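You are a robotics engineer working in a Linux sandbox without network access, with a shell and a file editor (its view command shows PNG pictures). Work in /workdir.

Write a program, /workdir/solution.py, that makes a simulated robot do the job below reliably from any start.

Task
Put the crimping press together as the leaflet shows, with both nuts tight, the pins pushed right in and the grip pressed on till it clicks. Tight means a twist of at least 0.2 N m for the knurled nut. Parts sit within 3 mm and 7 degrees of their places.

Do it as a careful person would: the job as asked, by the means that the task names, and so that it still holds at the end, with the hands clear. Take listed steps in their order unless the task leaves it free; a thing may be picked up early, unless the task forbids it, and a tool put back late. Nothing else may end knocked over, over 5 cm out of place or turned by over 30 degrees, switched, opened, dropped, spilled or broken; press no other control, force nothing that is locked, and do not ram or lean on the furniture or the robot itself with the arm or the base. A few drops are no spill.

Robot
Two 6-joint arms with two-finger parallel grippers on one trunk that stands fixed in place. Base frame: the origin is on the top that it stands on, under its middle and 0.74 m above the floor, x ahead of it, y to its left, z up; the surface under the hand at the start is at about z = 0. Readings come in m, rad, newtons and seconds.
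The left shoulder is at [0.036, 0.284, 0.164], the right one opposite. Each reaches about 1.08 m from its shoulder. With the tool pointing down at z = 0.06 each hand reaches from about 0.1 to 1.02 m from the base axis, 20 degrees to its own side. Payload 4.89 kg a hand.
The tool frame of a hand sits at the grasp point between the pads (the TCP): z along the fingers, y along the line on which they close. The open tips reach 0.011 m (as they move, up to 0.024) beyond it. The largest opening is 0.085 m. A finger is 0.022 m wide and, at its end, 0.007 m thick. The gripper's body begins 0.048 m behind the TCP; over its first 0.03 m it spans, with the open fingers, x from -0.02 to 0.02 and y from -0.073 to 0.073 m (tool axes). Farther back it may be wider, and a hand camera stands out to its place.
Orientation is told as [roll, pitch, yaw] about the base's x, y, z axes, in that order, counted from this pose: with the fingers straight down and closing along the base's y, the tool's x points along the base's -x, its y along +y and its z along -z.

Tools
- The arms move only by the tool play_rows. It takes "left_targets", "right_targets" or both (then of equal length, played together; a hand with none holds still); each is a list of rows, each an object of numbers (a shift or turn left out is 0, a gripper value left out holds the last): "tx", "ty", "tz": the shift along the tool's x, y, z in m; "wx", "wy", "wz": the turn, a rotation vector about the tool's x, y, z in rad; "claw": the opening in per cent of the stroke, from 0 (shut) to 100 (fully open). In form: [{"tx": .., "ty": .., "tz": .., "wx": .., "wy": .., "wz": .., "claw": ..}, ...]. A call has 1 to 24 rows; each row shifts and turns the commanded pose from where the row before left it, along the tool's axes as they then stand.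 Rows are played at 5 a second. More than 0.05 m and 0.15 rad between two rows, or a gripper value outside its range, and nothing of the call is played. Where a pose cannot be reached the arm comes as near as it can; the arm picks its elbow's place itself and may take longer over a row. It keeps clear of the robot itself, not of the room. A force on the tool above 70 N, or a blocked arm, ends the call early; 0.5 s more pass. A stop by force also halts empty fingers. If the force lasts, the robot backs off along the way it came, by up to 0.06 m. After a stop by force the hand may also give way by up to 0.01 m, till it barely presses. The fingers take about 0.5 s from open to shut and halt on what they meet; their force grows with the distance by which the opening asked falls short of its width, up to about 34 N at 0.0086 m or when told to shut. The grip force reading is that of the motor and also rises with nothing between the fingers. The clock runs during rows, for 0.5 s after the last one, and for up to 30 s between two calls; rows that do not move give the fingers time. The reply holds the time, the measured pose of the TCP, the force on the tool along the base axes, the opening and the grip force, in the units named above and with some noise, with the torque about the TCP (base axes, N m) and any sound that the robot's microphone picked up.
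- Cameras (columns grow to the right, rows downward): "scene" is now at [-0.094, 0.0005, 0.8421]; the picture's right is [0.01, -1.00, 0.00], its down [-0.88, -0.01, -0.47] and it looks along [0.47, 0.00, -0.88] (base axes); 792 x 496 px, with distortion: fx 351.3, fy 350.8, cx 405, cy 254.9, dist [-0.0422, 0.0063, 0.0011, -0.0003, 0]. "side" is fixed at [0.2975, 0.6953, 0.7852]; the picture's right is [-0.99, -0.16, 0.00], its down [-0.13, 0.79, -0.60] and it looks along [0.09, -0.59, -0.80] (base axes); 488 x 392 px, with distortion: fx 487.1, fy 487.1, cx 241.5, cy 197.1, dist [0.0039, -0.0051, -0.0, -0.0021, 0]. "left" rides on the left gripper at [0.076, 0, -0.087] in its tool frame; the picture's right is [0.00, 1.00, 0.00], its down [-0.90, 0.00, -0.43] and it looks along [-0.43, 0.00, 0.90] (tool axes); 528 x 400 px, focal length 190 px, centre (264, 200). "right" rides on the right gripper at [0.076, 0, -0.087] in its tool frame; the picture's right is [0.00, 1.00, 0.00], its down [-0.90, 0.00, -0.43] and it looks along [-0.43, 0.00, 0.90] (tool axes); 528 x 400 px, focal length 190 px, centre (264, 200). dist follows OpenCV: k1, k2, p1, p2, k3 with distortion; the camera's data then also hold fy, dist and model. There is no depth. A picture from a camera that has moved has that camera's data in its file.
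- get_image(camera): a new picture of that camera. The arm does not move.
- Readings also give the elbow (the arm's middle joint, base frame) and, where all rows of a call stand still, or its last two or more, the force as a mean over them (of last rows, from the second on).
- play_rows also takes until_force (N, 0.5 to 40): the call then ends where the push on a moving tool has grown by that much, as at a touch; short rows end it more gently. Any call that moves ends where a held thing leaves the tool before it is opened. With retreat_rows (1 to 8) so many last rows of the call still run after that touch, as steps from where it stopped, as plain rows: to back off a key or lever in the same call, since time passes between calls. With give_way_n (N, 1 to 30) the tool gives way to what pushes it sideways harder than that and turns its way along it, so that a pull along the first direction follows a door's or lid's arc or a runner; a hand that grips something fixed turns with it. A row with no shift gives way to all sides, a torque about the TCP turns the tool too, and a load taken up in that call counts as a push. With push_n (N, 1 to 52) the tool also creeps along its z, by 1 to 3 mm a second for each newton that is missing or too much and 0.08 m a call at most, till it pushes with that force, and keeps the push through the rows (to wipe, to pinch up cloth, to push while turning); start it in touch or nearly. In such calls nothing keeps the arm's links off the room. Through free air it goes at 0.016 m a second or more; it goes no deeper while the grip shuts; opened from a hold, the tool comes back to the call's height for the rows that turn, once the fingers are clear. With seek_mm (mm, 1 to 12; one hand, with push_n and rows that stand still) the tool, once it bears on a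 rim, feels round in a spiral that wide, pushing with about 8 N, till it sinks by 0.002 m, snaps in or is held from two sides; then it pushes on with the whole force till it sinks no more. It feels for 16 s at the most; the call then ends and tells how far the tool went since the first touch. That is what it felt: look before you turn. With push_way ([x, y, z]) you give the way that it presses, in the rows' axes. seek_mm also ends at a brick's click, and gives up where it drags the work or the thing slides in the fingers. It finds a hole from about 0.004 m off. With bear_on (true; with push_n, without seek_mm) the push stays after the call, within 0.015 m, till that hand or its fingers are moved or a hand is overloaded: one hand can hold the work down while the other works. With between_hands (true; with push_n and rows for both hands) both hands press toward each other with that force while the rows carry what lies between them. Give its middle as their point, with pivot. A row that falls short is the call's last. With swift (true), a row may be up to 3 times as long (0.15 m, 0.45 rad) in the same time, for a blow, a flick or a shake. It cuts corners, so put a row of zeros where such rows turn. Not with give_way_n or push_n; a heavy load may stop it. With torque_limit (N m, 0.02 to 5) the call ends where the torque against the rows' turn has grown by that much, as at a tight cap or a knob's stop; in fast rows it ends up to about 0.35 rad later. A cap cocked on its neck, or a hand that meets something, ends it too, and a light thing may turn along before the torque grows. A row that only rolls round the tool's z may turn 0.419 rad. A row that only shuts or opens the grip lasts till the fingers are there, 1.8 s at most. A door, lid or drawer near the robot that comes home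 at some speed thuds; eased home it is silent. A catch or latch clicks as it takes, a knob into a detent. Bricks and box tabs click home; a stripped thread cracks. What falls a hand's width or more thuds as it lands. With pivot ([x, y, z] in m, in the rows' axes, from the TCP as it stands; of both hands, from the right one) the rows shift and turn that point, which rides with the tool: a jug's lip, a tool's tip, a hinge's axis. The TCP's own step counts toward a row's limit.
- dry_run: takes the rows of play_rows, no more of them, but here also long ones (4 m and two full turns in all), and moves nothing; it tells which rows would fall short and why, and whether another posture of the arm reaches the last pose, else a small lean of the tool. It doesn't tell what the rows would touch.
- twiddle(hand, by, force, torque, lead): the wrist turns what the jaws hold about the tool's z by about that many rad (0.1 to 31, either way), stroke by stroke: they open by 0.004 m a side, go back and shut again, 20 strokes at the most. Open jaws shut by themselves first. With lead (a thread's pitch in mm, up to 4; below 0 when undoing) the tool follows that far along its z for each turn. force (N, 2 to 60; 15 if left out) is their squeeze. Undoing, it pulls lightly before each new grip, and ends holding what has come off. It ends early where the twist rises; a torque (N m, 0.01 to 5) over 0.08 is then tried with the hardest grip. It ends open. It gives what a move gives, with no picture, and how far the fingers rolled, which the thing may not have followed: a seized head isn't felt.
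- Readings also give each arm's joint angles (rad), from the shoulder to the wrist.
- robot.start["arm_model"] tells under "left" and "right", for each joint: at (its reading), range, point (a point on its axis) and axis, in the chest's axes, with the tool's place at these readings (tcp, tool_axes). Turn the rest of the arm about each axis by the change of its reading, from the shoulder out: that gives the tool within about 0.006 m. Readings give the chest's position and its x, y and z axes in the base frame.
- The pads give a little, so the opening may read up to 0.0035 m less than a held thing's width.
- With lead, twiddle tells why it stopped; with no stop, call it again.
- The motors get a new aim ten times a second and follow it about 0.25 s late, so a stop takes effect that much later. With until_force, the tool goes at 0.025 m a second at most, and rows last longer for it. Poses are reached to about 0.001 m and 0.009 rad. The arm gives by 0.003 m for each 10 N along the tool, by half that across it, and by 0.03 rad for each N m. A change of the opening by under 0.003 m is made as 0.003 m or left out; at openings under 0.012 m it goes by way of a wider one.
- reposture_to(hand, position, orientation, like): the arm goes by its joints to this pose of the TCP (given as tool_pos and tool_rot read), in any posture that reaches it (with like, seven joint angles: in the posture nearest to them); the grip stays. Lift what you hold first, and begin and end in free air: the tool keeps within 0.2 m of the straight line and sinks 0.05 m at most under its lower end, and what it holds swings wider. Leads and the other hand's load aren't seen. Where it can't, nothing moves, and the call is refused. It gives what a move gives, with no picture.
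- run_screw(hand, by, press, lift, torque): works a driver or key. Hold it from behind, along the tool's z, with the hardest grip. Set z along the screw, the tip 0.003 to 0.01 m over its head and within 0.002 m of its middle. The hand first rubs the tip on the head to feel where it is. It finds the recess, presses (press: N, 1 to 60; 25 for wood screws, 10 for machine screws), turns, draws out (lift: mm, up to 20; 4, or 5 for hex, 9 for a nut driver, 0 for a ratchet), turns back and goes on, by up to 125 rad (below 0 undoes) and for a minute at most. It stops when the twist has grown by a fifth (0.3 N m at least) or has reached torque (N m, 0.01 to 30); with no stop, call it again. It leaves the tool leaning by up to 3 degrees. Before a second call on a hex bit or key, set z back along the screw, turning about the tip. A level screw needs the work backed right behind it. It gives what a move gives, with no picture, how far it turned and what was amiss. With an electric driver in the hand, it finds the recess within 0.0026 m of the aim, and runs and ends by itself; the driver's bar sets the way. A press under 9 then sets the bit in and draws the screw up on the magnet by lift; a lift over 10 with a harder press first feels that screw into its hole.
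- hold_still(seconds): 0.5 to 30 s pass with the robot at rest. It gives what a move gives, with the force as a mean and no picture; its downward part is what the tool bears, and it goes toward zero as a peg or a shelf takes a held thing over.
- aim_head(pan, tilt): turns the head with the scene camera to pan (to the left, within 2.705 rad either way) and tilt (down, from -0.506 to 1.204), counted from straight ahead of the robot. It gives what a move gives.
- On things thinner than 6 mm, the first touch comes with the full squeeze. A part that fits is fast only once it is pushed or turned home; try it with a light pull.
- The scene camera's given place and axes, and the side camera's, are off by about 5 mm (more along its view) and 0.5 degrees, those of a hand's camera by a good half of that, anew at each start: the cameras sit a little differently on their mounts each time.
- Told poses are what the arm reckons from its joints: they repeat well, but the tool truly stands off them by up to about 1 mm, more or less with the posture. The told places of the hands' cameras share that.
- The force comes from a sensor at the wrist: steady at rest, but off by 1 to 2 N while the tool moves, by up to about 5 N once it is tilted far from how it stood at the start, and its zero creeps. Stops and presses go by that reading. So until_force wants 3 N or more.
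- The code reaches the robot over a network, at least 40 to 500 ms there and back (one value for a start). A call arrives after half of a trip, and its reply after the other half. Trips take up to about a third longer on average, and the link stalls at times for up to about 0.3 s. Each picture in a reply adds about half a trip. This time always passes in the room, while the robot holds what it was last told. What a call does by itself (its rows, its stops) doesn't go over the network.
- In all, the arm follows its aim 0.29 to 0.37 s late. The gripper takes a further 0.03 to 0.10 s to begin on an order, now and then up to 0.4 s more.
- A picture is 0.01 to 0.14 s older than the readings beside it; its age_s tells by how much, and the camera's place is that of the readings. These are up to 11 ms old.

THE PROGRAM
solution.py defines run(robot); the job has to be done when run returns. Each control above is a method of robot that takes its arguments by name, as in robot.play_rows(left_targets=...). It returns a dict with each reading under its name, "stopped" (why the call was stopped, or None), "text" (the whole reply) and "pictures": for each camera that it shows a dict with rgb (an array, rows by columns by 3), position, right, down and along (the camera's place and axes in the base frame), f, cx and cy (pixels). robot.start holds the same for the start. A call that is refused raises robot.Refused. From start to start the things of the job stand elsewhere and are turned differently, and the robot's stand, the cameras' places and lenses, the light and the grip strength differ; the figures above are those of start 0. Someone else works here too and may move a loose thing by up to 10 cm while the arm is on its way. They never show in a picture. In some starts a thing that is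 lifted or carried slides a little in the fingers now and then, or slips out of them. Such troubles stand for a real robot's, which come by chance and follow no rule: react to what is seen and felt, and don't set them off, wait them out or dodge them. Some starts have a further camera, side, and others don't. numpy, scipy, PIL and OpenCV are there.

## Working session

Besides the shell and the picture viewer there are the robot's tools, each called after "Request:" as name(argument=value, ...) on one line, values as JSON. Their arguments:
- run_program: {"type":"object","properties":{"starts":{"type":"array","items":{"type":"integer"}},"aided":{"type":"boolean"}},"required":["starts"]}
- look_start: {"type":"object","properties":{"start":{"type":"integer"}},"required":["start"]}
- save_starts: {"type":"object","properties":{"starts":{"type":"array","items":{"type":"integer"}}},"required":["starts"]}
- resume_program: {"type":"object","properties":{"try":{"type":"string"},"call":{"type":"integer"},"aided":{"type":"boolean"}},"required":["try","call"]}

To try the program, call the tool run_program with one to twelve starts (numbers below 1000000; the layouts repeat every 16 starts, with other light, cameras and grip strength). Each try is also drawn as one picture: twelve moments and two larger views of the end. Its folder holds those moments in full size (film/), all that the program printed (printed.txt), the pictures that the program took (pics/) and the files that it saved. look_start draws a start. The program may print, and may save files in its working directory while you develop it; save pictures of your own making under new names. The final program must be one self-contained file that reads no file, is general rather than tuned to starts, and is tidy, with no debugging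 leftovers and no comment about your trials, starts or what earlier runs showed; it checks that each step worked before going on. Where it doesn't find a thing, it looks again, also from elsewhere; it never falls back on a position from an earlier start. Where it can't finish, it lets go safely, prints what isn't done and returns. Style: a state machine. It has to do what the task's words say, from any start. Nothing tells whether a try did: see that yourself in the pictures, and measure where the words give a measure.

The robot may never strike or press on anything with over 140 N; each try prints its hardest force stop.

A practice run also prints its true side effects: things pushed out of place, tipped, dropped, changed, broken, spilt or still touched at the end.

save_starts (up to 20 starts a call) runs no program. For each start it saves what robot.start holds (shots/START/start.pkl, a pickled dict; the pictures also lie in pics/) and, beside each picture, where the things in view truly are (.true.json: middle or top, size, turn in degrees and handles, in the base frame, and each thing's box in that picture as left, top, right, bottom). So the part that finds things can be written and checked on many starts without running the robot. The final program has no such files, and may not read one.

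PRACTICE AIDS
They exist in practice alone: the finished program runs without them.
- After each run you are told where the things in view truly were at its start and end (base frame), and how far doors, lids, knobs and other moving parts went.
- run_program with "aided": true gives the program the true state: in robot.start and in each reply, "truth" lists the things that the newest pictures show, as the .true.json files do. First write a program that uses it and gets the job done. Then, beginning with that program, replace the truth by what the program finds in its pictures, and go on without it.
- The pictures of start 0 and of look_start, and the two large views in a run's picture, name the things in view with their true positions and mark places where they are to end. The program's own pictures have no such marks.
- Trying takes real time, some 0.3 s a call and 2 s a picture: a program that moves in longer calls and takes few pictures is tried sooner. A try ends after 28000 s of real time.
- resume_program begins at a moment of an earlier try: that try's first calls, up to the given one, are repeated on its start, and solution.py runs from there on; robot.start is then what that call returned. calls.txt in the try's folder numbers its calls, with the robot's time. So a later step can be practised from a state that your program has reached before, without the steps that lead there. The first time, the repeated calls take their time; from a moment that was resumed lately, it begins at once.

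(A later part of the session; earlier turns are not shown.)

View /workdir/start0/pics/000_scene.png

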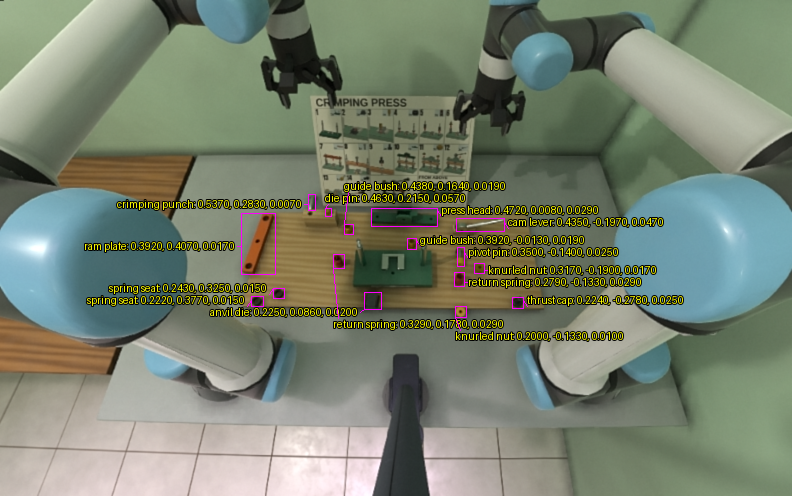

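```bash
cd /workdir; ls runs/013_start5 runs/007_start5; cat runs/007_start5/printed.txt | cut -c1-220; cat runs/007_start12/printed.txt | cut -c1-220
```

```text
runs/007_start5:
calls.txt
dev.pkl
film
film.png
pics
printed.txt
solution.py

runs/013_start5:
calls.txt
dev.pkl
film
film.png
pics
printed.txt
solution.py
  [30 50s] survey [320.15  34.97  -0.38] lacks []
  [30 50s] == anvil die  left cost 2.2 hold 0.0 lean 0->0 short 0.0 [275. 204.  20.]
  [33 79s] refit 186 0.54 [0.27 1.19 0.09] 0.3
  [36 84s] grip 24.0 23.6 <[-0.47 -0.41 -0.32] [ 2 -2  0]> [-0.2  0.1  0.6] 35.1
  [39 92s] in hand 164 180 0.43 <[ 1.02 -0.02 -0.7 ] [ 0  5 -1]> <[-0.68  0.04  0.15] [  2 103  -7]>
  [39 92s] frame 0.29 [0.66 0.03 0.21] [-0.71 -0.49 -0.15]
  [41 95s] touch <[-0.02  0.2   0.33] [2 4 4]> [-0.1 -0.9  0.6]
  [43 97s] advance 36 left 35.77 <[-0.    0.2  -0.41] [-2 -3 -4]> [-0.1 -0.3 -1.1] [ 0.02 -0.01  0.01]
  [44 100s] advance 4.0 left 4.17 <[-0.   -0.2  -0.17] [ 0 -1 -6]> [-0.8 -0.3 -3.5] [-0.04  0.    0.  ]
  [45 102s] advance -5.4 left -0.43 <[-0.   -0.   -0.07] [-2  4 -1]> [-1.   0.  -3.1] [-0.04 -0.01 -0.02]
  [48 105s] check 0.0 <[-0.78 -0.04  0.95] [-1 -8  1]> [146.38   0.54]
the anvil die is in
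  [48 105s] == die pin  left cost 3.9 hold 1.4 lean 0->0 short 0.0 [464. 215.  56.]
  [50 110s] refit 54 0.51 [-0.4  -0.06 -0.07] 0.1
  [53 115s] grip 13.7 14 <[-0.28 -0.02  0.05] [-5  1  2]> [ 0.  -0.5  0.7] 35.0
  [56 120s] in hand 80 82 0.59 <[ 0.61  0.02 -0.12] [ 0 -7  0]> <[ 1.23  0.02 -0.04] [  1 -34   0]>
  [56 120s] frame 0.24 [0.36 0.2  0.08] [-1.84 -3.51  0.26]
  [58 123s] advance 18 left 18.14 <[-0.78 -0.12 -0.01] [-3  2 -5]> [-0.1 -0.2  0. ] [ 0.01 -0.02  0.02]
  [59 125s] advance 11 left 11.24 <[-0.65  0.09 -0.  ] [-3  2 -5]> [ 0.  -0.3  0.1] [0.04 0.   0.02]
  [60 126s] advance 4.0 left 4.14 <[-0.82 -0.29 -0.01] [-3  2 -5]> [-0.2 -0.3  0. ] [ 0.03 -0.03  0.  ]
  [61 129s] advance -11.0 left -1.36 <[-0.6  -0.68 -0.  ] [-3 -1 -5]> [-0.3 -0.1 -0.1] [-0.01 -0.04  0.01]
  [64 133s] check 1.0 <[-0.25 -0.27  0.72] [-1 -7  0]> [63.46  0.56]
the die pin is in
  [64 133s] == spring seat  left cost 5.4 hold 0.0 lean 0->0 short 54.0 [211.   8.  15.]
  [66 139s] refit 94 0.49 [ 0.18  0.29 -0.18] 0.0
  [69 144s] grip 23.6 24 <[-0.27 -0.12  0.07] [-1  4  0]> [ 0.1 -0.3  0.4] 34.6
  [72 149s] in hand 133 141 0.53 <[-0.94 -0.03  0.93] [0 4 0]> <[-1.96 -0.03  2.22] [ 0 26  0]>
  [72 149s] frame 0.32 [ 0.07 -0.24 -0.73] [-0.9  -0.15  1.87]
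  [74 152s] advance 127.0 left 127.3 <[-0.02  0.19  0.  ] [-2  2 -3]> [-0.3 -0.3  0.5] [ 0.04 -0.03  0.02]
  [75 153s] advance 120.0 left 119.7 <[-0.21 -0.1   0.  ] [-2  2 -3]> [-0.2 -0.6  0.6] [ 0.08 -0.02  0.01]
  [76 155s] advance 96.0 left 95.8 <[-0.09  0.14  0.  ] [-2  2 -3]> [-0.1 -0.1  0.2] [0.   0.   0.02]
  [77 157s] advance 89.0 left 89.8 <[-0.59 -0.05  0.  ] [-2  1 -3]> [0.5 0.  3.1] [ 0.02 -0.09 -0.02]
  [78 158s] advance 54.0 left 75.6 <[-1.18  0.17  0.  ] [-2  4 -3]> [ 0.8 -0.1 -0.6] [-0.06 -0.07  0.01]
  [79 168s] seek clock: 167.7
left_tool_pos: [0.3203, 0.1114, 0.1069]
left_tool_rot: [0.0, -0.005, -0.002]
left_wrist_force: [-0.1, -0.8, 0.3]
left_mean force: [1.93, 1.55, 3.97]
left_wrist_torque: [-0.04, -0.04, 0.01]
left_opening: 0.0236
left_grasp_force: 35.0
left_joint angles: [0.534, -0.072, 0.0, 2.299, 2.231,  <[-1.16  0.51  0.  ] [-2 -1  4]>
  [80 169s] advance 54.0 left 53.9 <[-0.   -0.11  0.  ] [-4 -1  4]> [ 0.  -0.2 -0.4] [-0.01 -0.01 -0.01]
  [83 172s] check 1.0 <[-0.14  0.52 -0.84] [0 0 0]> [28.45  0.25]
the spring seat is in
  [83 172s] == spring seat  left cost 5.1 hold 0.0 lean 0->0 short 54.0 [423. 300.  15.]
  [85 179s] refit -68 -0.36 [-0.52 -2.42 -0.  ] 0.0
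  [85 179s] == spring seat  left cost 5.0 hold 0.0 lean 0->0 short 54.0 [384. 242.  15.]
  [87 184s] refit 12 0.06 [-2.31 -4.11  0.03] 2.4
  [87 184s] == spring seat  left cost 5.0 hold 0.0 lean 0->0 short 54.0 [377. 233.  15.]
  [89 188s] refit 105 0.55 [-0.05 -0.27 -0.19] 2.3
  [92 193s] grip 24.0 24 <[-0.4  -0.17  0.4 ] [-1 -9  3]> [ 0.1 -0.7  0. ] 34.3
  [95 198s] in hand 142 151 0.56 <[ 0.42  0.05 -0.55] [ 0 -6  0]> <[ 1.49  0.   -1.43] [ -2 -60   0]>
  [95 198s] frame 0.35 [ 0.18  0.08 -1.03] [ 3.56 -1.68  1.35]
  [97 201s] advance 127.0 left 127.08 <[-0.29  0.43 -0.  ] [ 3 -6  3]> [ 0.1 -0.3 -0.2] [0.02 0.02 0.02]
  [98 203s] advance 120.0 left 120.38 <[-0.38  0.11 -0.  ] [ 1 -6  3]> [ 0.2 -0.7  0.2] [0.08 0.02 0.  ]
  [99 205s] advance 96.0 left 95.98 <[-0.32  0.24 -0.  ] [ 1 -6  3]> [-0.4  0.1  0.2] [-0.02 -0.05  0.01]
  [100 206s] advance 89.0 left 90.08 <[-0.51  0.02 -0.  ] [ 1 -8  3]> [ 0.4 -0.1  2.7] [ 0.07 -0.14  0.  ]
  [101 209s] advance 54.0 left 59.58 <[-0.74  0.03 -0.  ] [ 1 -6  3]> [ 1.2 -0.2 -0.8] [ 0.05  0.01 -0.01]
  [102 215s] seek clock: 214.6
left_tool_pos: [0.3208, -0.0406, 0.1069]
left_tool_rot: [0.003, -0.009, -0.003]
left_wrist_force: [0.3, -1.3, 1.3]
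left_mean force: [2.12, 1.14, 5.62]
left_wrist_torque: [0.05, 0.06, 0.01]
left_opening: 0.024
left_grasp_force: 34.5
left_joint angles: [0.805, 0.223, 0.0, 1.974, 2.201, 1. <[-0.92  0.6  -0.01] [  0 -13   4]>
  [103 216s] advance 54.0 left 54.38 <[ 0.09 -0.38  0.  ] [ 1 -4  4]> [-0.1 -0.2 -0.3] [ 0.   -0.05 -0.01]
  [106 220s] check 3.0 <[-0.17  0.06  2.86] [1 0 0]> [41.84  0.34]
the spring seat is in
  [106 220s] == return spring  left cost 2.8 hold 0.0 lean 0->0 short 17.0 [228. 135.  28.]
  [108 225s] refit 114 0.58 [ 0.71 -0.21  0.04] 2.2
  [111 230s] grip 21.6 21.0 <[-1.05 -0.36  0.41] [-1 -5  2]> [-0.3 -0.4  0. ] 35.0
  [114 235s] in hand 139 174 0.5 <[-0.47 -0.09 -0.47] [-1  2  0]> <[-1.46 -0.23  3.04] [ -8 -75  -1]>
  [114 235s] frame 0.32 [ 0.73 -0.45 -1.53] [-1.42 -4.8  -2.12]
  [116 238s] advance 115.0 left 115.53 <[ 0.44  0.38 -0.  ] [ 2 -5  1]> [-0.4 -0.3  0. ] [ 0.03 -0.04 -0.01]
  [117 239s] advance 108.0 left 107.92 <[0.08 0.29 0.  ] [ 2 -5  1]> [-0.3 -0.4  0. ] [ 0.04 -0.03  0.03]
  [118 241s] advance 84.0 left 84.12 <[ 0.31 -0.26 -0.  ] [ 2 -5  1]> [ 0.1 -0.3  0.2] [0.02 0.   0.02]
  [119 242s] advance 77.0 left 76.62 <[-0.05 -0.24 -0.  ] [ 2 -5  1]> [-0.1 -0.3  0.4] [ 0.07 -0.05  0.03]
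  [120 246s] advance 17.0 left 16.52 <[ 0.08 -0.02 -0.  ] [ 2 -5  1]> [-0.1 -0.2  0. ] [ 0.   -0.02  0.01]
  [123 249s] check -3.0 <[-0.23 -0.13 -2.92] [0 1 0]> [54.14  0.42]
the return spring is in
  [123 249s] == return spring  left cost 3.1 hold 0.0 lean 0->0 short 17.0 [235.  55.  29.]
  [125 255s] refit 128 0.65 [ 0.09  0.16 -0.01] 1.5
  [128 260s] grip 21.1 21.0 <[-0.03 -0.28 -0.21] [-2  1 -1]> [ 0.1 -0.4  0.9] 34.9
  [131 265s] in hand 164 171 0.59 <[ 0.69  0.   -0.71] [  0 -18   0]> <[ 1.59  0.03 -1.53] [  1 -30   0]>
  [131 265s] frame 0.38 [-0.08  0.05 -0.57] [ 1.99  0.01 -0.6 ]
  [133 268s] advance 115.0 left 114.72 <[-0.13  0.49 -0.  ] [ 0 -2 -3]> [-0.2 -0.1 -0.2] [-0.01 -0.02  0.01]
  [134 269s] advance 108.0 left 107.72 <[-0.42  0.48 -0.01] [ 0 -2 -3]> [-0.1 -0.2  0. ] [ 0.01 -0.01  0.04]
  [135 271s] advance 84.0 left 83.62 <[-0.51  0.45 -0.01] [ 0 -2 -3]> [-0.4 -0.2  0.2] [ 0.01 -0.07  0.02]
  [136 273s] advance 77.0 left 76.42 <[-0.5   0.34 -0.01] [ 0 -2 -3]> [-0.2 -0.3  0.2] [ 0.02 -0.02  0.  ]
  [137 276s] advance 17.0 left 16.42 <[-0.57  0.16 -0.01] [ 0 -2 -3]> [ 0.1 -0.2  0.1] [-0.01  0.02  0.  ]
  [140 280s] check 0.0 <[-0.48  0.2  -0.09] [ 6 11  0]> [68.64  0.45]
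the return spring is in
  [140 280s] == guide bush  left cost 2.0 hold 0.0 lean 0->0 short 0.0 [389. 180.  19.]
  [142 284s] refit 143 0.45 [ 0.57  0.02 -0.14] 0.7
  [145 289s] grip 18.7 19.0 <[ 0.15 -0.45  0.34] [ 3 -2 -2]> [-0.2 -0.6  0.5] 35.0
  [148 294s] in hand 169 171 0.5 <[ 0.41 -0.   -0.23] [ 0 -2  0]> <[ 1.18 -0.01 -1.44] [ 0 -5  0]>
  [148 294s] frame 0.32 [ 0.18 -0.12 -1.3 ] [-1.49  1.14 -0.52]
  [150 297s] advance 75.0 left 75.55 <[-0.1   0.07 -0.  ] [-2 -1 -4]> [-0.2 -0.1 -0.3] [ 0.   -0.03  0.02]
  [151 298s] advance 68.0 left 68.35 <[-0.3  -0.01 -0.  ] [-2 -1 -4]> [-0.2 -0.3  0. ] [ 0.02 -0.01  0.01]
  [152 300s] advance 44.0 left 44.35 <[-0.01  0.24  0.  ] [-2 -1 -4]> [ 0.1 -0.1  0.4] [-0.01  0.01  0.01]
  [153 302s] advance 37.0 left 38.46 <[-0.22  0.45 -0.  ] [ 0 -3 -4]> [ 1.  -0.8  3.1] [-0.03 -0.06  0.02]
  [154 304s] advance 4.0 left 4.45 <[-0.14  0.13 -0.  ] [-2 -5 -3]> [3.4 1.2 1. ] [ 0.   -0.04  0.  ]
  [155 306s] advance -5.4 left 0.55 <[-0.34  0.13 -0.  ] [-2 -1 -3]> [ 0.9 -0.5  0.8] [ 0.05 -0.08  0.  ]
  [158 309s] check 0.0 <[-0.17  0.26  0.56] [ 4 -5  0]> [91.38  0.35]
the guide bush is in
  [158 309s] == guide bush  left cost 2.5 hold 0.0 lean 0->0 short 0.0 [492. 168.  19.]
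  [160 313s] refit 149 0.47 [ 0.13  0.03 -0.06] 0.5
  [163 319s] grip 18.7 19.0 <[-0.19  0.27  0.65] [-4  3 -2]> [-0.3 -0.3  0.1] 34.9
  [166 324s] in hand 167 166 0.49 <[ 0.2   0.02 -0.21] [ 0 -2  0]> <[ 0.63  0.01 -0.83] [ 0 -7  0]>
  [166 324s] frame 0.35 [-0.34 -0.15 -0.59] [ 3.57 -0.17  0.48]
  [168 327s] advance 75.0 left 74.87 <[-0.15  0.06 -0.  ] [0 1 3]> [-0.1 -0.3  0.1] [0.02 0.   0.01]
  [169 329s] advance 68.0 left 67.67 <[-0.25 -0.07 -0.  ] [0 1 3]> [ 0.  -0.7 -0.5] [ 0.09 -0.01  0.01]
  [170 331s] advance 44.0 left 43.77 <[-0.33  0.06 -0.  ] [0 1 3]> [-0.3 -0.1 -0.3] [-0.01 -0.02  0.02]
  [171 332s] advance 37.0 left 37.87 <[-0.93  0.15 -0.  ] [ 0 -3  3]> [ 1.3 -0.3  3. ] [ 0.07 -0.06  0.01]
  [172 334s] advance 4.0 left 4.67 <[-1.    0.15 -0.  ] [ 0 -3  3]> [2.3 1.5 0.8] [ 0.03 -0.02 -0.01]
  [173 336s] advance -5.4 left -0.53 <[-1.    0.03 -0.  ] [-1  1  3]> [ 0.8 -0.2  1.4] [0.05 0.   0.01]
  [176 340s] check 0.0 <[ 0.05 -0.03  0.46] [-3 -4  0]> [112.84   0.42]
the guide bush is in
  [176 340s] == ram plate  left cost 4.2 hold 0.6 lean 10->10 short 0.0 [300. 403.  17.]
  [178 347s] refit 788 1.16 [-0.37 -0.35  0.24] 0.1
  [181 352s] grip 30.0 30 <[-0.18  0.12  0.31] [4 4 0]> [-0.3 -0.9  0.2] 34.7
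  [184 359s] in hand 816 816 1.17 <[-0.    0.06 -0.38] [ 4  0 -1]> <[-0.    0.07 -0.39] [ 4  1 -1]>
  [184 359s] frame 0.5 [ 0.04 -0.24  0.3 ] [-1.07 -0.02  1.11]
  [186 361s] advance 71.0 left 71.22 <[-0.18 -0.28 -0.03] [ 3  4 -4]> [ 0.  -0.7 -1.8] [ 0.07 -0.01  0.01]
  [187 363s] advance 64.0 left 64.22 <[ 0.13 -0.19  0.02] [ 3  4 -4]> [ 0.3 -0.6 -2. ] [0.05 0.04 0.02]
  [188 365s] advance 40.0 left 40.32 <[0.07 0.1  0.01] [ 3  4 -4]> [ 0.  -0.9 -1.8] [ 0.09 -0.02  0.03]
  [189 366s] advance 33.0 left 32.92 <[ 0.38 -0.21  0.07] [ 3  4 -4]> [ 0.  -0.4 -1.8] [ 0.03 -0.01  0.01]
  [190 368s] advance 20 left 20.52 <[0.2  0.09 0.03] [ 3  4 -4]> [ 0.1 -0.7 -1.9] [0.07 0.03 0.03]
  [191 370s] advance 13 left 13.12 <[ 0.21 -0.02  0.04] [ 3  4 -4]> [ 0.1 -0.9 -1.8] [0.07 0.03 0.03]
  [192 371s] advance 4.0 left 4.22 <[ 0.33 -0.12  0.06] [ 3  4 -4]> [ 0.5 -0.7 -1.3] [0.05 0.07 0.03]
  [193 373s] advance -5.4 left 0.12 <[ 0.24 -0.03  0.04] [ 3  6 -4]> [ 0.1 -1.3 -1.2] [ 0.17 -0.01 -0.01]
  [196 376s] check -2.0 <[-0.01  0.19 -0.28] [15 -2  0]> [680.96   1.07]
the ram plate is in
  [196 376s] == crimping punch  left cost 2.5 hold 0.0 lean 10->10 short 4 [199. 251.  25.]
  [198 381s] refit 35 0.2 [-0.45 -0.55 -0.01] 0.3
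  [201 387s] grip 17.5 18 <[-0.49 -0.08 -0.42] [ 0  5 -2]> [ 0.4 -0.8  0.6] 34.7
  [204 392s] in hand 55 40 0.22 <[-0.54 -0.09  0.14] [0 2 0]> <[ 8.32 -0.09  2.57] [  -1 -220    1]>
  [204 392s] frame 0.35 [-0.11  0.13 -0.63] [-0.97 -0.48  1.35]
  [206 395s] advance 44 left 43.77 <[-0.79 -0.09 -0.14] [ 3 -5 -3]> [-0.4 -0.4 -0.5] [ 0.05 -0.06  0.01]
  [207 397s] advance 37 left 37.27 <[-0.48  0.02 -0.08] [ 3 -5 -3]> [-0.4 -0.4 -0.4] [ 0.04 -0.04  0.  ]
  [208 399s] advance 4 left 4.77 <[-0.15 -0.02 -0.03] [ 3 -5 -3]> [-0.6 -0.4  0.3] [ 0.05 -0.01  0.  ]
  [211 403s] check 3.0 <[ 0.26 -0.14  2.88] [ 1 -1  0]> [50.35  0.29]
the crimping punch is in
  [211 403s] == thrust cap  right cost 2.0 hold 0.0 lean 0->0 short 0.0 [ 270. -272.   24.]
  [214 409s] refit 79 0.41 [-0.27 -0.29 -0.19] 3.1
  [217 415s] grip 11.5 12 <[ 0.09 -0.39  0.62] [-2 -3 -3]> [ 0.2 -0.1  1.1] 34.5
  [220 421s] in hand 65 77 0.44 <[ 1.27  0.02 -0.48] [ 0 -8  0]> <[ 3.63  0.04 -5.  ] [1 8 0]>
  [220 421s] frame 0.31 [ 0.16 -0.02 -0.38] [-1.14 -5.54  0.35]
  [222 424s] advance 13 left 13.34 <[0.28 0.02 0.  ] [-1 -2  0]> [-0.6  0.1  0.2] [-0.02 -0.07  0.02]
  [223 426s] advance 6 left 6.14 <[ 0.32 -0.27  0.  ] [-1 -4  0]> [ 0.4 -0.1  1.1] [0.   0.01 0.02]
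  [224 427s] advance 4.0 left 3.74 <[ 0.34 -0.16  0.  ] [-1 -4  0]> [-0.1 -0.5  0.6] [ 0.04 -0.12  0.03]
  [225 429s] advance -5.4 left 1.03 <[ 0.25 -0.16  0.  ] [-1 -4  0]> [-0.9 -0.7  1.1] [ 0.11 -0.16  0.01]
  [228 432s] check -1.0 <[ 0.33  0.04 -0.82] [-3  4  0]> [88.    0.43]
the thrust cap is in
  [228 432s] == press head  left cost 4.3 hold 0.0 lean 0->0 short 0.0 [451.  35.  28.]
  [231 441s] refit 824 0.91 [-0.53  0.24  0.44] 0.2
  [234 446s] grip 30.7 30.8 <[-0.63 -0.48  0.08] [-4 -9 -2]> [-1.  -0.6  2.6] 34.7
  [237 451s] in hand 1028 1027 0.89 <[-0.01  0.62  0.19] [10  2 -1]> <[-0.06  0.63  0.16] [12  4 -1]>
  [237 451s] frame 0.54 [ 0.25 -0.23 -0.06] [-1.02 -0.16  0.86]
  [239 454s] advance 35.0 left 34.85 <[-0.14 -0.22  0.  ] [ 4 -3  0]> [-0.3 -0.9 -2.3] [ 0.1  -0.05  0.02]
  [240 455s] advance 28.0 left 27.35 <[-0.33 -0.13  0.  ] [ 4 -3  0]> [-0.3 -0.8 -2.1] [ 0.1  -0.03  0.03]
  [241 457s] advance 4.0 left 3.85 <[-0.19 -0.05  0.  ] [ 4 -3  0]> [-0.4 -0.7 -2.3] [ 0.09 -0.04  0.01]
  [242 459s] advance -5.4 left 0.45 <[-0.38  0.15  0.  ] [ 2  2 -2]> [-0.3 -0.5 -2.2] [ 0.04 -0.04  0.01]
  [245 462s] check -1.0 <[ 0.04 -0.05  0.15] [4 0 0]> [792.08   0.88]
the press head is in
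clock 462.5 real 764 cpu 62
  [30 47s] survey [319.87 -64.93  -0.26] lacks []
  [30 47s] == anvil die  left cost 2.7 hold 0.0 lean 0->0 short 0.0 [308. 144.  20.]
  [33 76s] refit 188 0.53 [ 0.26 -0.68  0.38] 1.9
  [36 81s] grip 24.1 23.6 <[ 0.12 -0.15 -0.11] [0 0 5]> [-0.2  0.1  0.2] 41.9
  [39 88s] in hand 160 183 0.38 <[ 1.74 -0.01  1.02] [ 0 -8  1]> <[ 3.06 -0.07  3.4 ] [  3 -18   1]>
  [39 88s] frame 0.29 [0.33 0.18 0.16] [ 0.84 -1.75 -1.8 ]
  [41 91s] touch <[ 0.32 -0.47 -1.86] [ 6 -1 -3]> [ 0.1 -0.2 -0.3]
  [43 93s] advance 36 left 35.84 <[0.   0.23 0.09] [-1  0 -1]> [-1.1 -1.2 -1.3] [0.03 0.05 0.02]
  [44 95s] advance 4.0 left 3.64 <[-0.   -0.01 -0.03] [-1  0 -3]> [ 0.4  0.1 -3.7] [-0.05  0.19 -0.01]
  [45 96s] advance -5.4 left 3.24 <[ 0.   -0.11  0.08] [-3  0 -1]> [-0.4  0.  -2.4] [0.02 0.12 0.  ]
INSERT: the anvil die stopped 3.2 mm short of its place
clock 96.2 real 149 cpu 31
```

```bash
cd /workdir; cat runs/008_start5/printed.txt | cut -c1-420; echo; cat runs/009_start5/printed.txt | cut -c1-420; echo; cat runs/013_start5/printed.txt | cut -c1-200
```

```text
  [245 463s] == knurled nut  right cost 4.5 hold 1.4 lean 0->0 short 0.0 [309. -97.  17.]
  [248 472s] refit 114 0.66 [ 0.01 -0.56 -0.16] 2.0
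  [251 477s] grip 25.2 25.4 <[-0.07  0.53  0.16] [3 7 0]> [-0.2 -0.1  1.6] 34.1
  [254 483s] in hand 136 150 0.61 <[ 0.4  -0.03 -0.56] [0 6 0]> <[ 0.56  0.   -1.48] [ 1 54  0]>
  [254 483s] frame 0.3 [ 0.52 -0.75 -0.12] [ 0.78 -2.6   1.17]
  [256 486s] advance 19.0 left 18.69 <[ 0.26  0.25 -0.  ] [ 3  0 -4]> [-0.9 -0.4  0.1] [ 0.05 -0.13  0.03]
  [257 489s] advance 0 left 7.09 <[-0.2   0.85  0.  ] [ 3  0 -4]> [-0.8  0.7  0.6] [-0.08 -0.12  0.03]
  [258 553s] twiddle left 3.8 <[ 5.21  1.55 -0.03] [   9    0 -718]> 38.4 [-0.1 -0.4  0.3] ['clock: 552.8', 'fingers rolled: 14.992', 'strokes: 7']
  [259 553s] [([0.32, 0.111, 0.151], 26.0, 0)]
  [260 620s] twiddle left 0.31 <[ 6.22  0.76 -0.04] [  -7   -5 1724]> 38.4 [-0.5 -0.2  0.5] ['clock: 619.6', 'fingers rolled: 18.151', 'strokes: 7']
  [261 620s] [([0.319, 0.111, 0.147], 67.0, 0)]
  [262 679s] twiddle left -3.39 <[ 6.53  0.86 -0.04] [  -5    1 3117]> 38.4 [-0.9 -0.8  0.3] ['clock: 678.9', 'fingers rolled: 7.348', 'strokes: 7', 'stopped: the twist at the wrist rose to the torque asked for']
  [263 679s] [([0.319, 0.111, 0.146], 141.0, 0)]
  [266 682s] check 1.0 <[0.31 0.27 0.97] [1 2 0]> [108.41   0.59]
the knurled nut is in
clock 682.5 real 918 cpu 7

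  [245 463s] == knurled nut  right cost 4.5 hold 1.4 lean 0->0 short 0.0 [309. -97.  17.]
  [248 471s] refit 115 0.66 [-0.16 -0.35 -0.13] 1.6
  [251 476s] grip 25.2 25.4 <[-0.35  0.22 -0.  ] [1 0 2]> [-0.2 -0.7  1.2] 34.9
  [254 482s] in hand 134 155 0.6 <[ 0.01 -0.02 -0.  ] [0 1 0]> <[ 0.89  0.02 -1.86] [ 1 49  0]>
  [254 482s] frame 0.29 [ 0.23 -0.66 -0.04] [1.02 2.63 1.49]
  [256 485s] advance 21.0 left 20.82 <[-0.69 -0.42  0.  ] [ 2 -5 -1]> [ 0.5 -0.1  0.5] [0.   0.08 0.03]
  [257 487s] advance 14.0 left 15.02 <[-0.11  0.38 -0.  ] [ 0 -3 -1]> [-1.6  1.   2.5] [ 0.06 -0.02  0.02]
  [258 489s] advance 9.0 left 8.32 <[ 0.18  0.28 -0.  ] [-2 -1 -1]> [-1.7  1.8 -0.9] [ 0.06 -0.01  0.01]
  [259 490s] advance 0 left 8.32 <[ 0.18  0.28 -0.  ] [ 0 -1 -1]> [-0.9  0.2  1. ] [0.04 0.02 0.02]
  [262 556s] twiddle <[0.45 0.63 3.06] [   5  -19 1735]> ['clock: 556.3', 'fingers rolled: 17.453', 'strokes: 7'] None ['stopped', 'text', 'clock', 'left_tool_pos', 'left_tool_rot', 'left_wrist_force', 'left_mean force', 'left_wrist_torque', 'left_opening', 'left_grasp_force', 'left_joint angles', 'left_elbow', 'right_tool_pos', 'right_tool_rot', 'right_wrist_force', 'right_mean force', 'right_wrist_torque', 'right_o
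  [263 620s] twiddle <[0.36 0.33 7.06] [   3  -14 1726]> ['clock: 620.1', 'fingers rolled: 15.708', 'strokes: 6'] None ['stopped', 'text', 'clock', 'left_tool_pos', 'left_tool_rot', 'left_wrist_force', 'left_mean force', 'left_wrist_torque', 'left_opening', 'left_grasp_force', 'left_joint angles', 'left_elbow', 'right_tool_pos', 'right_tool_rot', 'right_wrist_force', 'right_mean force', 'right_wrist_torque', 'right_o
  [264 683s] twiddle <[0.16 0.13 8.76] [   26     6 -2180]> ['clock: 682.6', 'fingers rolled: 8.325', 'strokes: 7'] None ['stopped', 'text', 'clock', 'left_tool_pos', 'left_tool_rot', 'left_wrist_force', 'left_mean force', 'left_wrist_torque', 'left_opening', 'left_grasp_force', 'left_joint angles', 'left_elbow', 'right_tool_pos', 'right_tool_rot', 'right_wrist_force', 'right_mean force', 'right_wrist_torque', 'right
  [265 730s] twiddle <[0.65 0.84 9.76] [   26    10 -2087]> ['clock: 730.4', 'fingers rolled: 5.166', 'strokes: 6', 'stopped: the twist at the wrist rose to the torque asked for'] the twist at the wrist rose to the torque asked for ['stopped', 'text', 'clock', 'left_tool_pos', 'left_tool_rot', 'left_wrist_force', 'left_mean force', 'left_wrist_torque', 'left_opening', 'left_grasp_force', 'left_joint angles', 'left_el
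  [269 736s] check 0.0 <[-0.11  0.21 -0.53] [-1  1  0]> [100.02   0.6 ]
the knurled nut is in
  [269 736s] == knurled nut  right cost 1.6 hold 0.0 lean 0->0 short 0.0 [ 245. -170.   16.]
  [271 740s] refit 110 0.65 [ 0.28  0.16 -0.24] 0.5
  [274 745s] grip 26.0 25.4 <[-0.34 -0.13  0.13] [ 2  0 -1]> [-0.6 -0.4  0.6] 35.2
  [277 750s] in hand 136 151 0.59 <[ 0.06  0.01 -0.  ] [0 1 0]> <[ 0.11 -0.04 -0.7 ] [-4 55  1]>
  [277 750s] frame 0.32 [ 0.33  0.26 -0.  ] [-1.95  3.71  1.53]
  [279 754s] advance 21.0 left 20.9 <[ 0.31 -0.43 -0.  ] [ 0 -1 -2]> [-1.4 -0.5  0.9] [ 0.05 -0.19  0.02]
  [280 755s] advance 14.0 left 13.51 <[ 0.19 -0.41 -0.  ] [ 0  1 -2]> [-0.9 -0.2  0.1] [ 0.01 -0.11  0.02]
  [281 757s] advance 9.0 left 8.7 <[ 0.27 -0.6  -0.  ] [ 0 -1 -2]> [-0.2 -0.2  1.5] [ 0.03 -0.02  0.03]
  [282 758s] advance 0 left 7.61 <[ 0.27 -0.39 -0.  ] [-2 -1 -2]> [-0.3 -0.6  1.2] [ 0.08 -0.05  0.03]
  [285 825s] twiddle <[0.19 0.39 2.69] [ -15    8 1913]> ['clock: 825.1', 'fingers rolled: 17.628', 'strokes: 7'] None ['stopped', 'text', 'clock', 'left_tool_pos', 'left_tool_rot', 'left_wrist_force', 'left_mean force', 'left_wrist_torque', 'left_opening', 'left_grasp_force', 'left_joint angles', 'left_elbow', 'right_tool_pos', 'right_tool_rot', 'right_wrist_force', 'right_mean force', 'right_wrist_torque', 'right_o
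  [286 888s] twiddle <[ 1.09 -0.5   4.89] [ -22   -7 1907]> ['clock: 887.5', 'fingers rolled: 15.708', 'strokes: 6'] None ['stopped', 'text', 'clock', 'left_tool_pos', 'left_tool_rot', 'left_wrist_force', 'left_mean force', 'left_wrist_torque', 'left_opening', 'left_grasp_force', 'left_joint angles', 'left_elbow', 'right_tool_pos', 'right_tool_rot', 'right_wrist_force', 'right_mean force', 'right_wrist_torque', 'righ
  [287 954s] twiddle <[0.79 0.19 7.29] [ -18   -9 2039]> ['clock: 953.5', 'fingers rolled: 12.584', 'strokes: 7'] None ['stopped', 'text', 'clock', 'left_tool_pos', 'left_tool_rot', 'left_wrist_force', 'left_mean force', 'left_wrist_torque', 'left_opening', 'left_grasp_force', 'left_joint angles', 'left_elbow', 'right_tool_pos', 'right_tool_rot', 'right_wrist_force', 'right_mean force', 'right_wrist_torque', 'right_o
  [288 1031s] twiddle <[ 0.69 -0.31  9.59] [    7    -2 -2221]> ['clock: 1030.9', 'fingers rolled: 7.714', 'strokes: 9', 'stopped: the twist at the wrist rose to the torque asked for'] the twist at the wrist rose to the torque asked for ['stopped', 'text', 'clock', 'left_tool_pos', 'left_tool_rot', 'left_wrist_force', 'left_mean force', 'left_wrist_torque', 'left_opening', 'left_grasp_force', 'left_joint angles', 'le
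  [292 1036s] check -1.0 <[ 0.01 -0.29 -0.94] [ 0 -1  0]> [107.18   0.64]
the knurled nut is in
  [292 1036s] == cam lever  right cost 3.8 hold 0.0 lean 0->0 short 0.0 [ 436. -197.   45.]
  [294 1042s] refit 58 0.2 [-0.33  0.45 -0.04] 0.2
  [297 1047s] grip 8.9 9 <[-0.01 -0.72 -0.38] [-2  1 -7]> [-2.2 -0.1  1. ] 35.3
  [300 1052s] in hand 60 74 0.23 <[-0.11  0.44  0.21] [1 0 4]> <[-0.22 -1.11  7.45] [43  0  5]>
  [300 1052s] frame 0.33 [-0.51  0.26 -0.21] [ 0.95  0.62 -1.4 ]
  [302 1054s] advance 28 left 28.22 <[ 0.39 -0.84  0.  ] [-1  3  0]> [-0.4 -0.5 -0.6] [ 0.02 -0.04  0.01]
  [303 1056s] advance 21 left 21.82 <[ 0.5  -0.54  0.  ] [2 0 4]> [ 1.5 -0.4  3.1] [ 0.15 -0.2  -0.12]
  [304 1058s] advance 4.0 left 4.42 <[ 0.2  -0.14  0.  ] [-1  3  0]> [0.  0.  0.3] [-0.03 -0.01  0.02]
  [305 1060s] advance -5.4 left -1.68 <[-0.59  0.16 -0.  ] [-1  1  0]> [0.1 1.2 2.1] [-0.03 -0.01  0.04]
  [308 1063s] check 3.0 <[ 0.22 -1.34  2.75] [-2 -2 -2]> [111.57   0.36]
the cam lever is in
  [308 1063s] == pivot pin  right cost 3.6 hold 1.4 lean 0->0 short 0.0 [ 351. -141.   25.]
  [312 1072s] refit 144 0.37 [-7.09  0.74 11.04] 19.8
  [316 1081s] grip 18.0 18 <[-0.26 -0.58  0.18] [2 0 2]> [-1.  -0.1  1.4] 34.6
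ALIGN: no clear way for the right hand
clock 1082.1 real 1894 cpu 14

  [274 521s] == pivot pin  right cost 3.6 hold 1.4 lean 0->0 short 0.0 [ 351. -141.   25.]
  [280 535s] refit 136 0.36 [-5.55  0.51 13.07] 22.4
  [284 544s] grip 18.0 18 <[ 0.61 -0.05 -0.41] [-1  3 -2]> [-0.4 -0.9  0.3] 34.6
  [287 551s] in hand 108 111 0.52 <[0.07 0.02 0.21] [ 0 -1  0]> <[1.3  0.01 0.72] [  0 -11   0]>
  [287 551s] frame 0.26 [ 0.34  0.07 -0.2 ] [-3.1  -1.33  2.85]
  [289 554s] advance 41 left 41.16 <[-0.01 -0.66  0.07] [-2  4  0]> [-0.5  0.3  0.3] [-0.06 -0.07  0.02]
  [290 556s] advance 34 left 34.36 <[-0.09 -0.38  0.47] [-2  4  0]> [-1.2 -0.7 -0.2] [ 0.08 -0.14  0.01]
  [291 558s] advance 8 left 7.76 <[-0.01 -0.16  0.03] [-2  4  0]> [-0.9  0.3  1.5] [ 0.02 -0.09  0.03]
  [292 559s] cmd 8.00 left 7.76 push 0.3 [-0.3  0.   1.3] []
  [293 560s] cmd 7.25 left 7.06 push 0.7 [-0.7  0.4  1.2] []
  [294 562s] cmd 6.50 left 6.26 push 1.4 [-1.4 -0.3  1.6] []
  [295 563s] cmd 5.75 left 6.26 push 1.0 [-1.  -0.2  1.5] []
  [296 564s] cmd 5.00 left 4.86 push -0.0 [0. 0. 1.] []
  [297 565s] cmd 4.25 left 4.06 push 0.1 [-0.1 -0.4  0.9] []
  [298 566s] cmd 3.50 left 4.06 push -0.4 [ 0.4 -1.1  1.1] []
  [299 568s] cmd 2.75 left 2.76 push 0.1 [-0.1  0.   1.1] []
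  [300 569s] cmd 2.00 left 1.96 push 0.4 [-0.4 -0.4  1.4] []
  [301 570s] cmd 1.25 left 1.96 push -0.2 [ 0.2 -0.4  1.5] []
  [302 571s] cmd 0.50 left 1.06 push 0.4 [-0.4 -1.3  1.1] []
  [303 572s] cmd -0.25 left 0.06 push 0.9 [-0.9 -0.4  0.6] []
  [304 574s] cmd -1.00 left -0.04 push 2.8 [-2.8 -1.   0.9] []
  [305 575s] cmd -1.75 left -0.04 push 2.7 [-2.7 -1.4  1.5] []
  [306 576s] cmd -2.50 left -0.24 push 6.1 [-6.1  0.1  1.9] []
  [307 577s] cmd -3.25 left -0.24 push 6.0 [-6.  -0.2  2.2] []
  [308 578s] cmd -4.00 left -0.34 push 8.8 [-8.8 -0.4  2.7] []
  [309 580s] cmd -4.75 left -0.44 push 12.2 [-12.2  -1.7   5.7] []
  [310 582s] relaxed -0.037444570959836436 [-1.5 -1.1  3.2]
  [313 585s] check 1.0 <[1.   0.11 1.16] [-1  8  0]> [56.97  0.46]
the pivot pin is in
  [313 585s] == grip  right cost 4.7 hold 0.6 lean 8->10 short 0.0 [ 387. -230.   21.]
  [315 591s] refit 98 0.61 [ 0.29  0.62 -0.27] 0.5
  [318 596s] grip 18.0 17.0 <[-0.05  0.44  0.52] [-5 -7 -5]> [-0.3  0.2  0.9] 35.4
  [321 601s] in hand 158 180 0.75 <[-0.12  0.02  0.59] [0 0 0]> <[-2.61 -0.01 -1.09] [ -5 -22  -2]>
  [321 601s] frame 0.31 [0.68 0.56 0.55] [-0.94  3.31  2.13]
  [323 604s] advance 20 left 19.52 <[ 0.01 -0.13  0.04] [-2  4  0]> [ 0.2 -0.8  1.3] [0.12 0.03 0.  ]
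  [324 606s] advance 13 left 12.86 <[-0.07  0.15 -0.37] [-2  4  0]> [-0.4 -1.7 -0.2] [ 0.22 -0.06  0.03]
  [325 607s] cmd 13.00 left 12.86 push 1.4 [-0.1 -1.6 -0.3] []
  [326 608s] cmd 11.75 left 11.83 push 2.0 [-0.1 -2.   0.3] []
  [327 609s] cmd 10.50 left 10.63 push 0.7 [-0.1 -0.7  0. ] []
  [328 610s] cmd 9.25 left 9.71 push 1.2 [-0.2 -1.2  0.3] []
  [329 612s] cmd 8.00 left 8.46 push 1.2 [ 0.1 -1.4 -0.3] []
  [330 613s] cmd 6.75 left 6.52 push 0.7 [ 0.3 -0.6  0.5] []
  [331 614s] cmd 5.50 left 5.60 push 0.5 [ 0.4 -0.4  0.4] []
  [332 615s] cmd 4.25 left 4.54 push 1.2 [ 0.4 -1.2  0.2] []
  [333 616s] cmd 3.00 left 3.37 push 1.4 [ 0.  -1.5  0. ] []
  [334 618s] cmd 1.75 left 2.17 push 0.6 [-0.2 -0.8 -0.3] []
  [335 619s] cmd 0.50 left 1.06 push 0.9 [ 0.1 -0.8  0.4] []
  [336 620s] cmd -0.75 left 0.30 push 0.3 [ 0.4 -0.2  0.3] []
  [337 621s] cmd -2.00 left -1.61 push 0.5 [ 0.2 -0.4  0.5] []
  [338 622s] cmd -3.25 left -3.15 push 0.9 [-0.4 -1.1 -0.5] []
  [339 624s] cmd -4.50 left -3.81 push 0.6 [-0.2 -0.7 -0.2] []
  [340 625s] cmd -5.75 left -5.07 push 0.3 [-0.4 -0.3  0.1] []
  [341 626s] cmd -7.00 left -5.97 push 3.7 [-0.7 -3.7  0.8] []
  [342 627s] cmd -8.25 left -6.25 push 7.0 [ 0.3 -6.6  2.3] []
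  [343 628s] cmd -9.50 left -6.44 push 12.2 [  0.4 -11.1   5.3] []
  [344 630s] cmd -10.75 left -6.53 push 16.4 [  0.1 -15.2   6.1] []
  [345 631s] cmd -12.00 left -7.42 push 17.1 [ -0.2 -15.7   6.9] ['heard: snap']
  [346 632s] cmd -13.25 left -7.60 push 21.4 [ -0.1 -19.5   9.1] []
  [347 633s] cmd -14.50 left -8.14 push 24.3 [  0.5 -22.2  10.1] []
  [348 635s] cmd -15.75 left -8.54 push 24.4 [ -0.2 -22.5   9.4] []
  [349 636s] cmd -17.00 left -10.32 push 24.0 [  0.3 -21.8  10.2] []
  [350 637s] cmd -18.25 left -11.87 push 24.6 [  0.2 -22.4  10.3] []
  [351 638s] cmd -19.50 left -11.96 push 24.2 [  0.5 -21.9  10.5] []
  [352 639s] cmd -20.75 left -13.80 push 24.5 [  0.6 -22.4  10.2] []
  [353 642s] relaxed -13.10605331322344 [ 0.1 -0.3 -1.7]
  [356 646s] check -3.0 <[-0.2  -0.1  -4.62] [-2 -1  0]> [124.2    0.72]
the grip is in
clock 649.5 real 476 cpu 12
```

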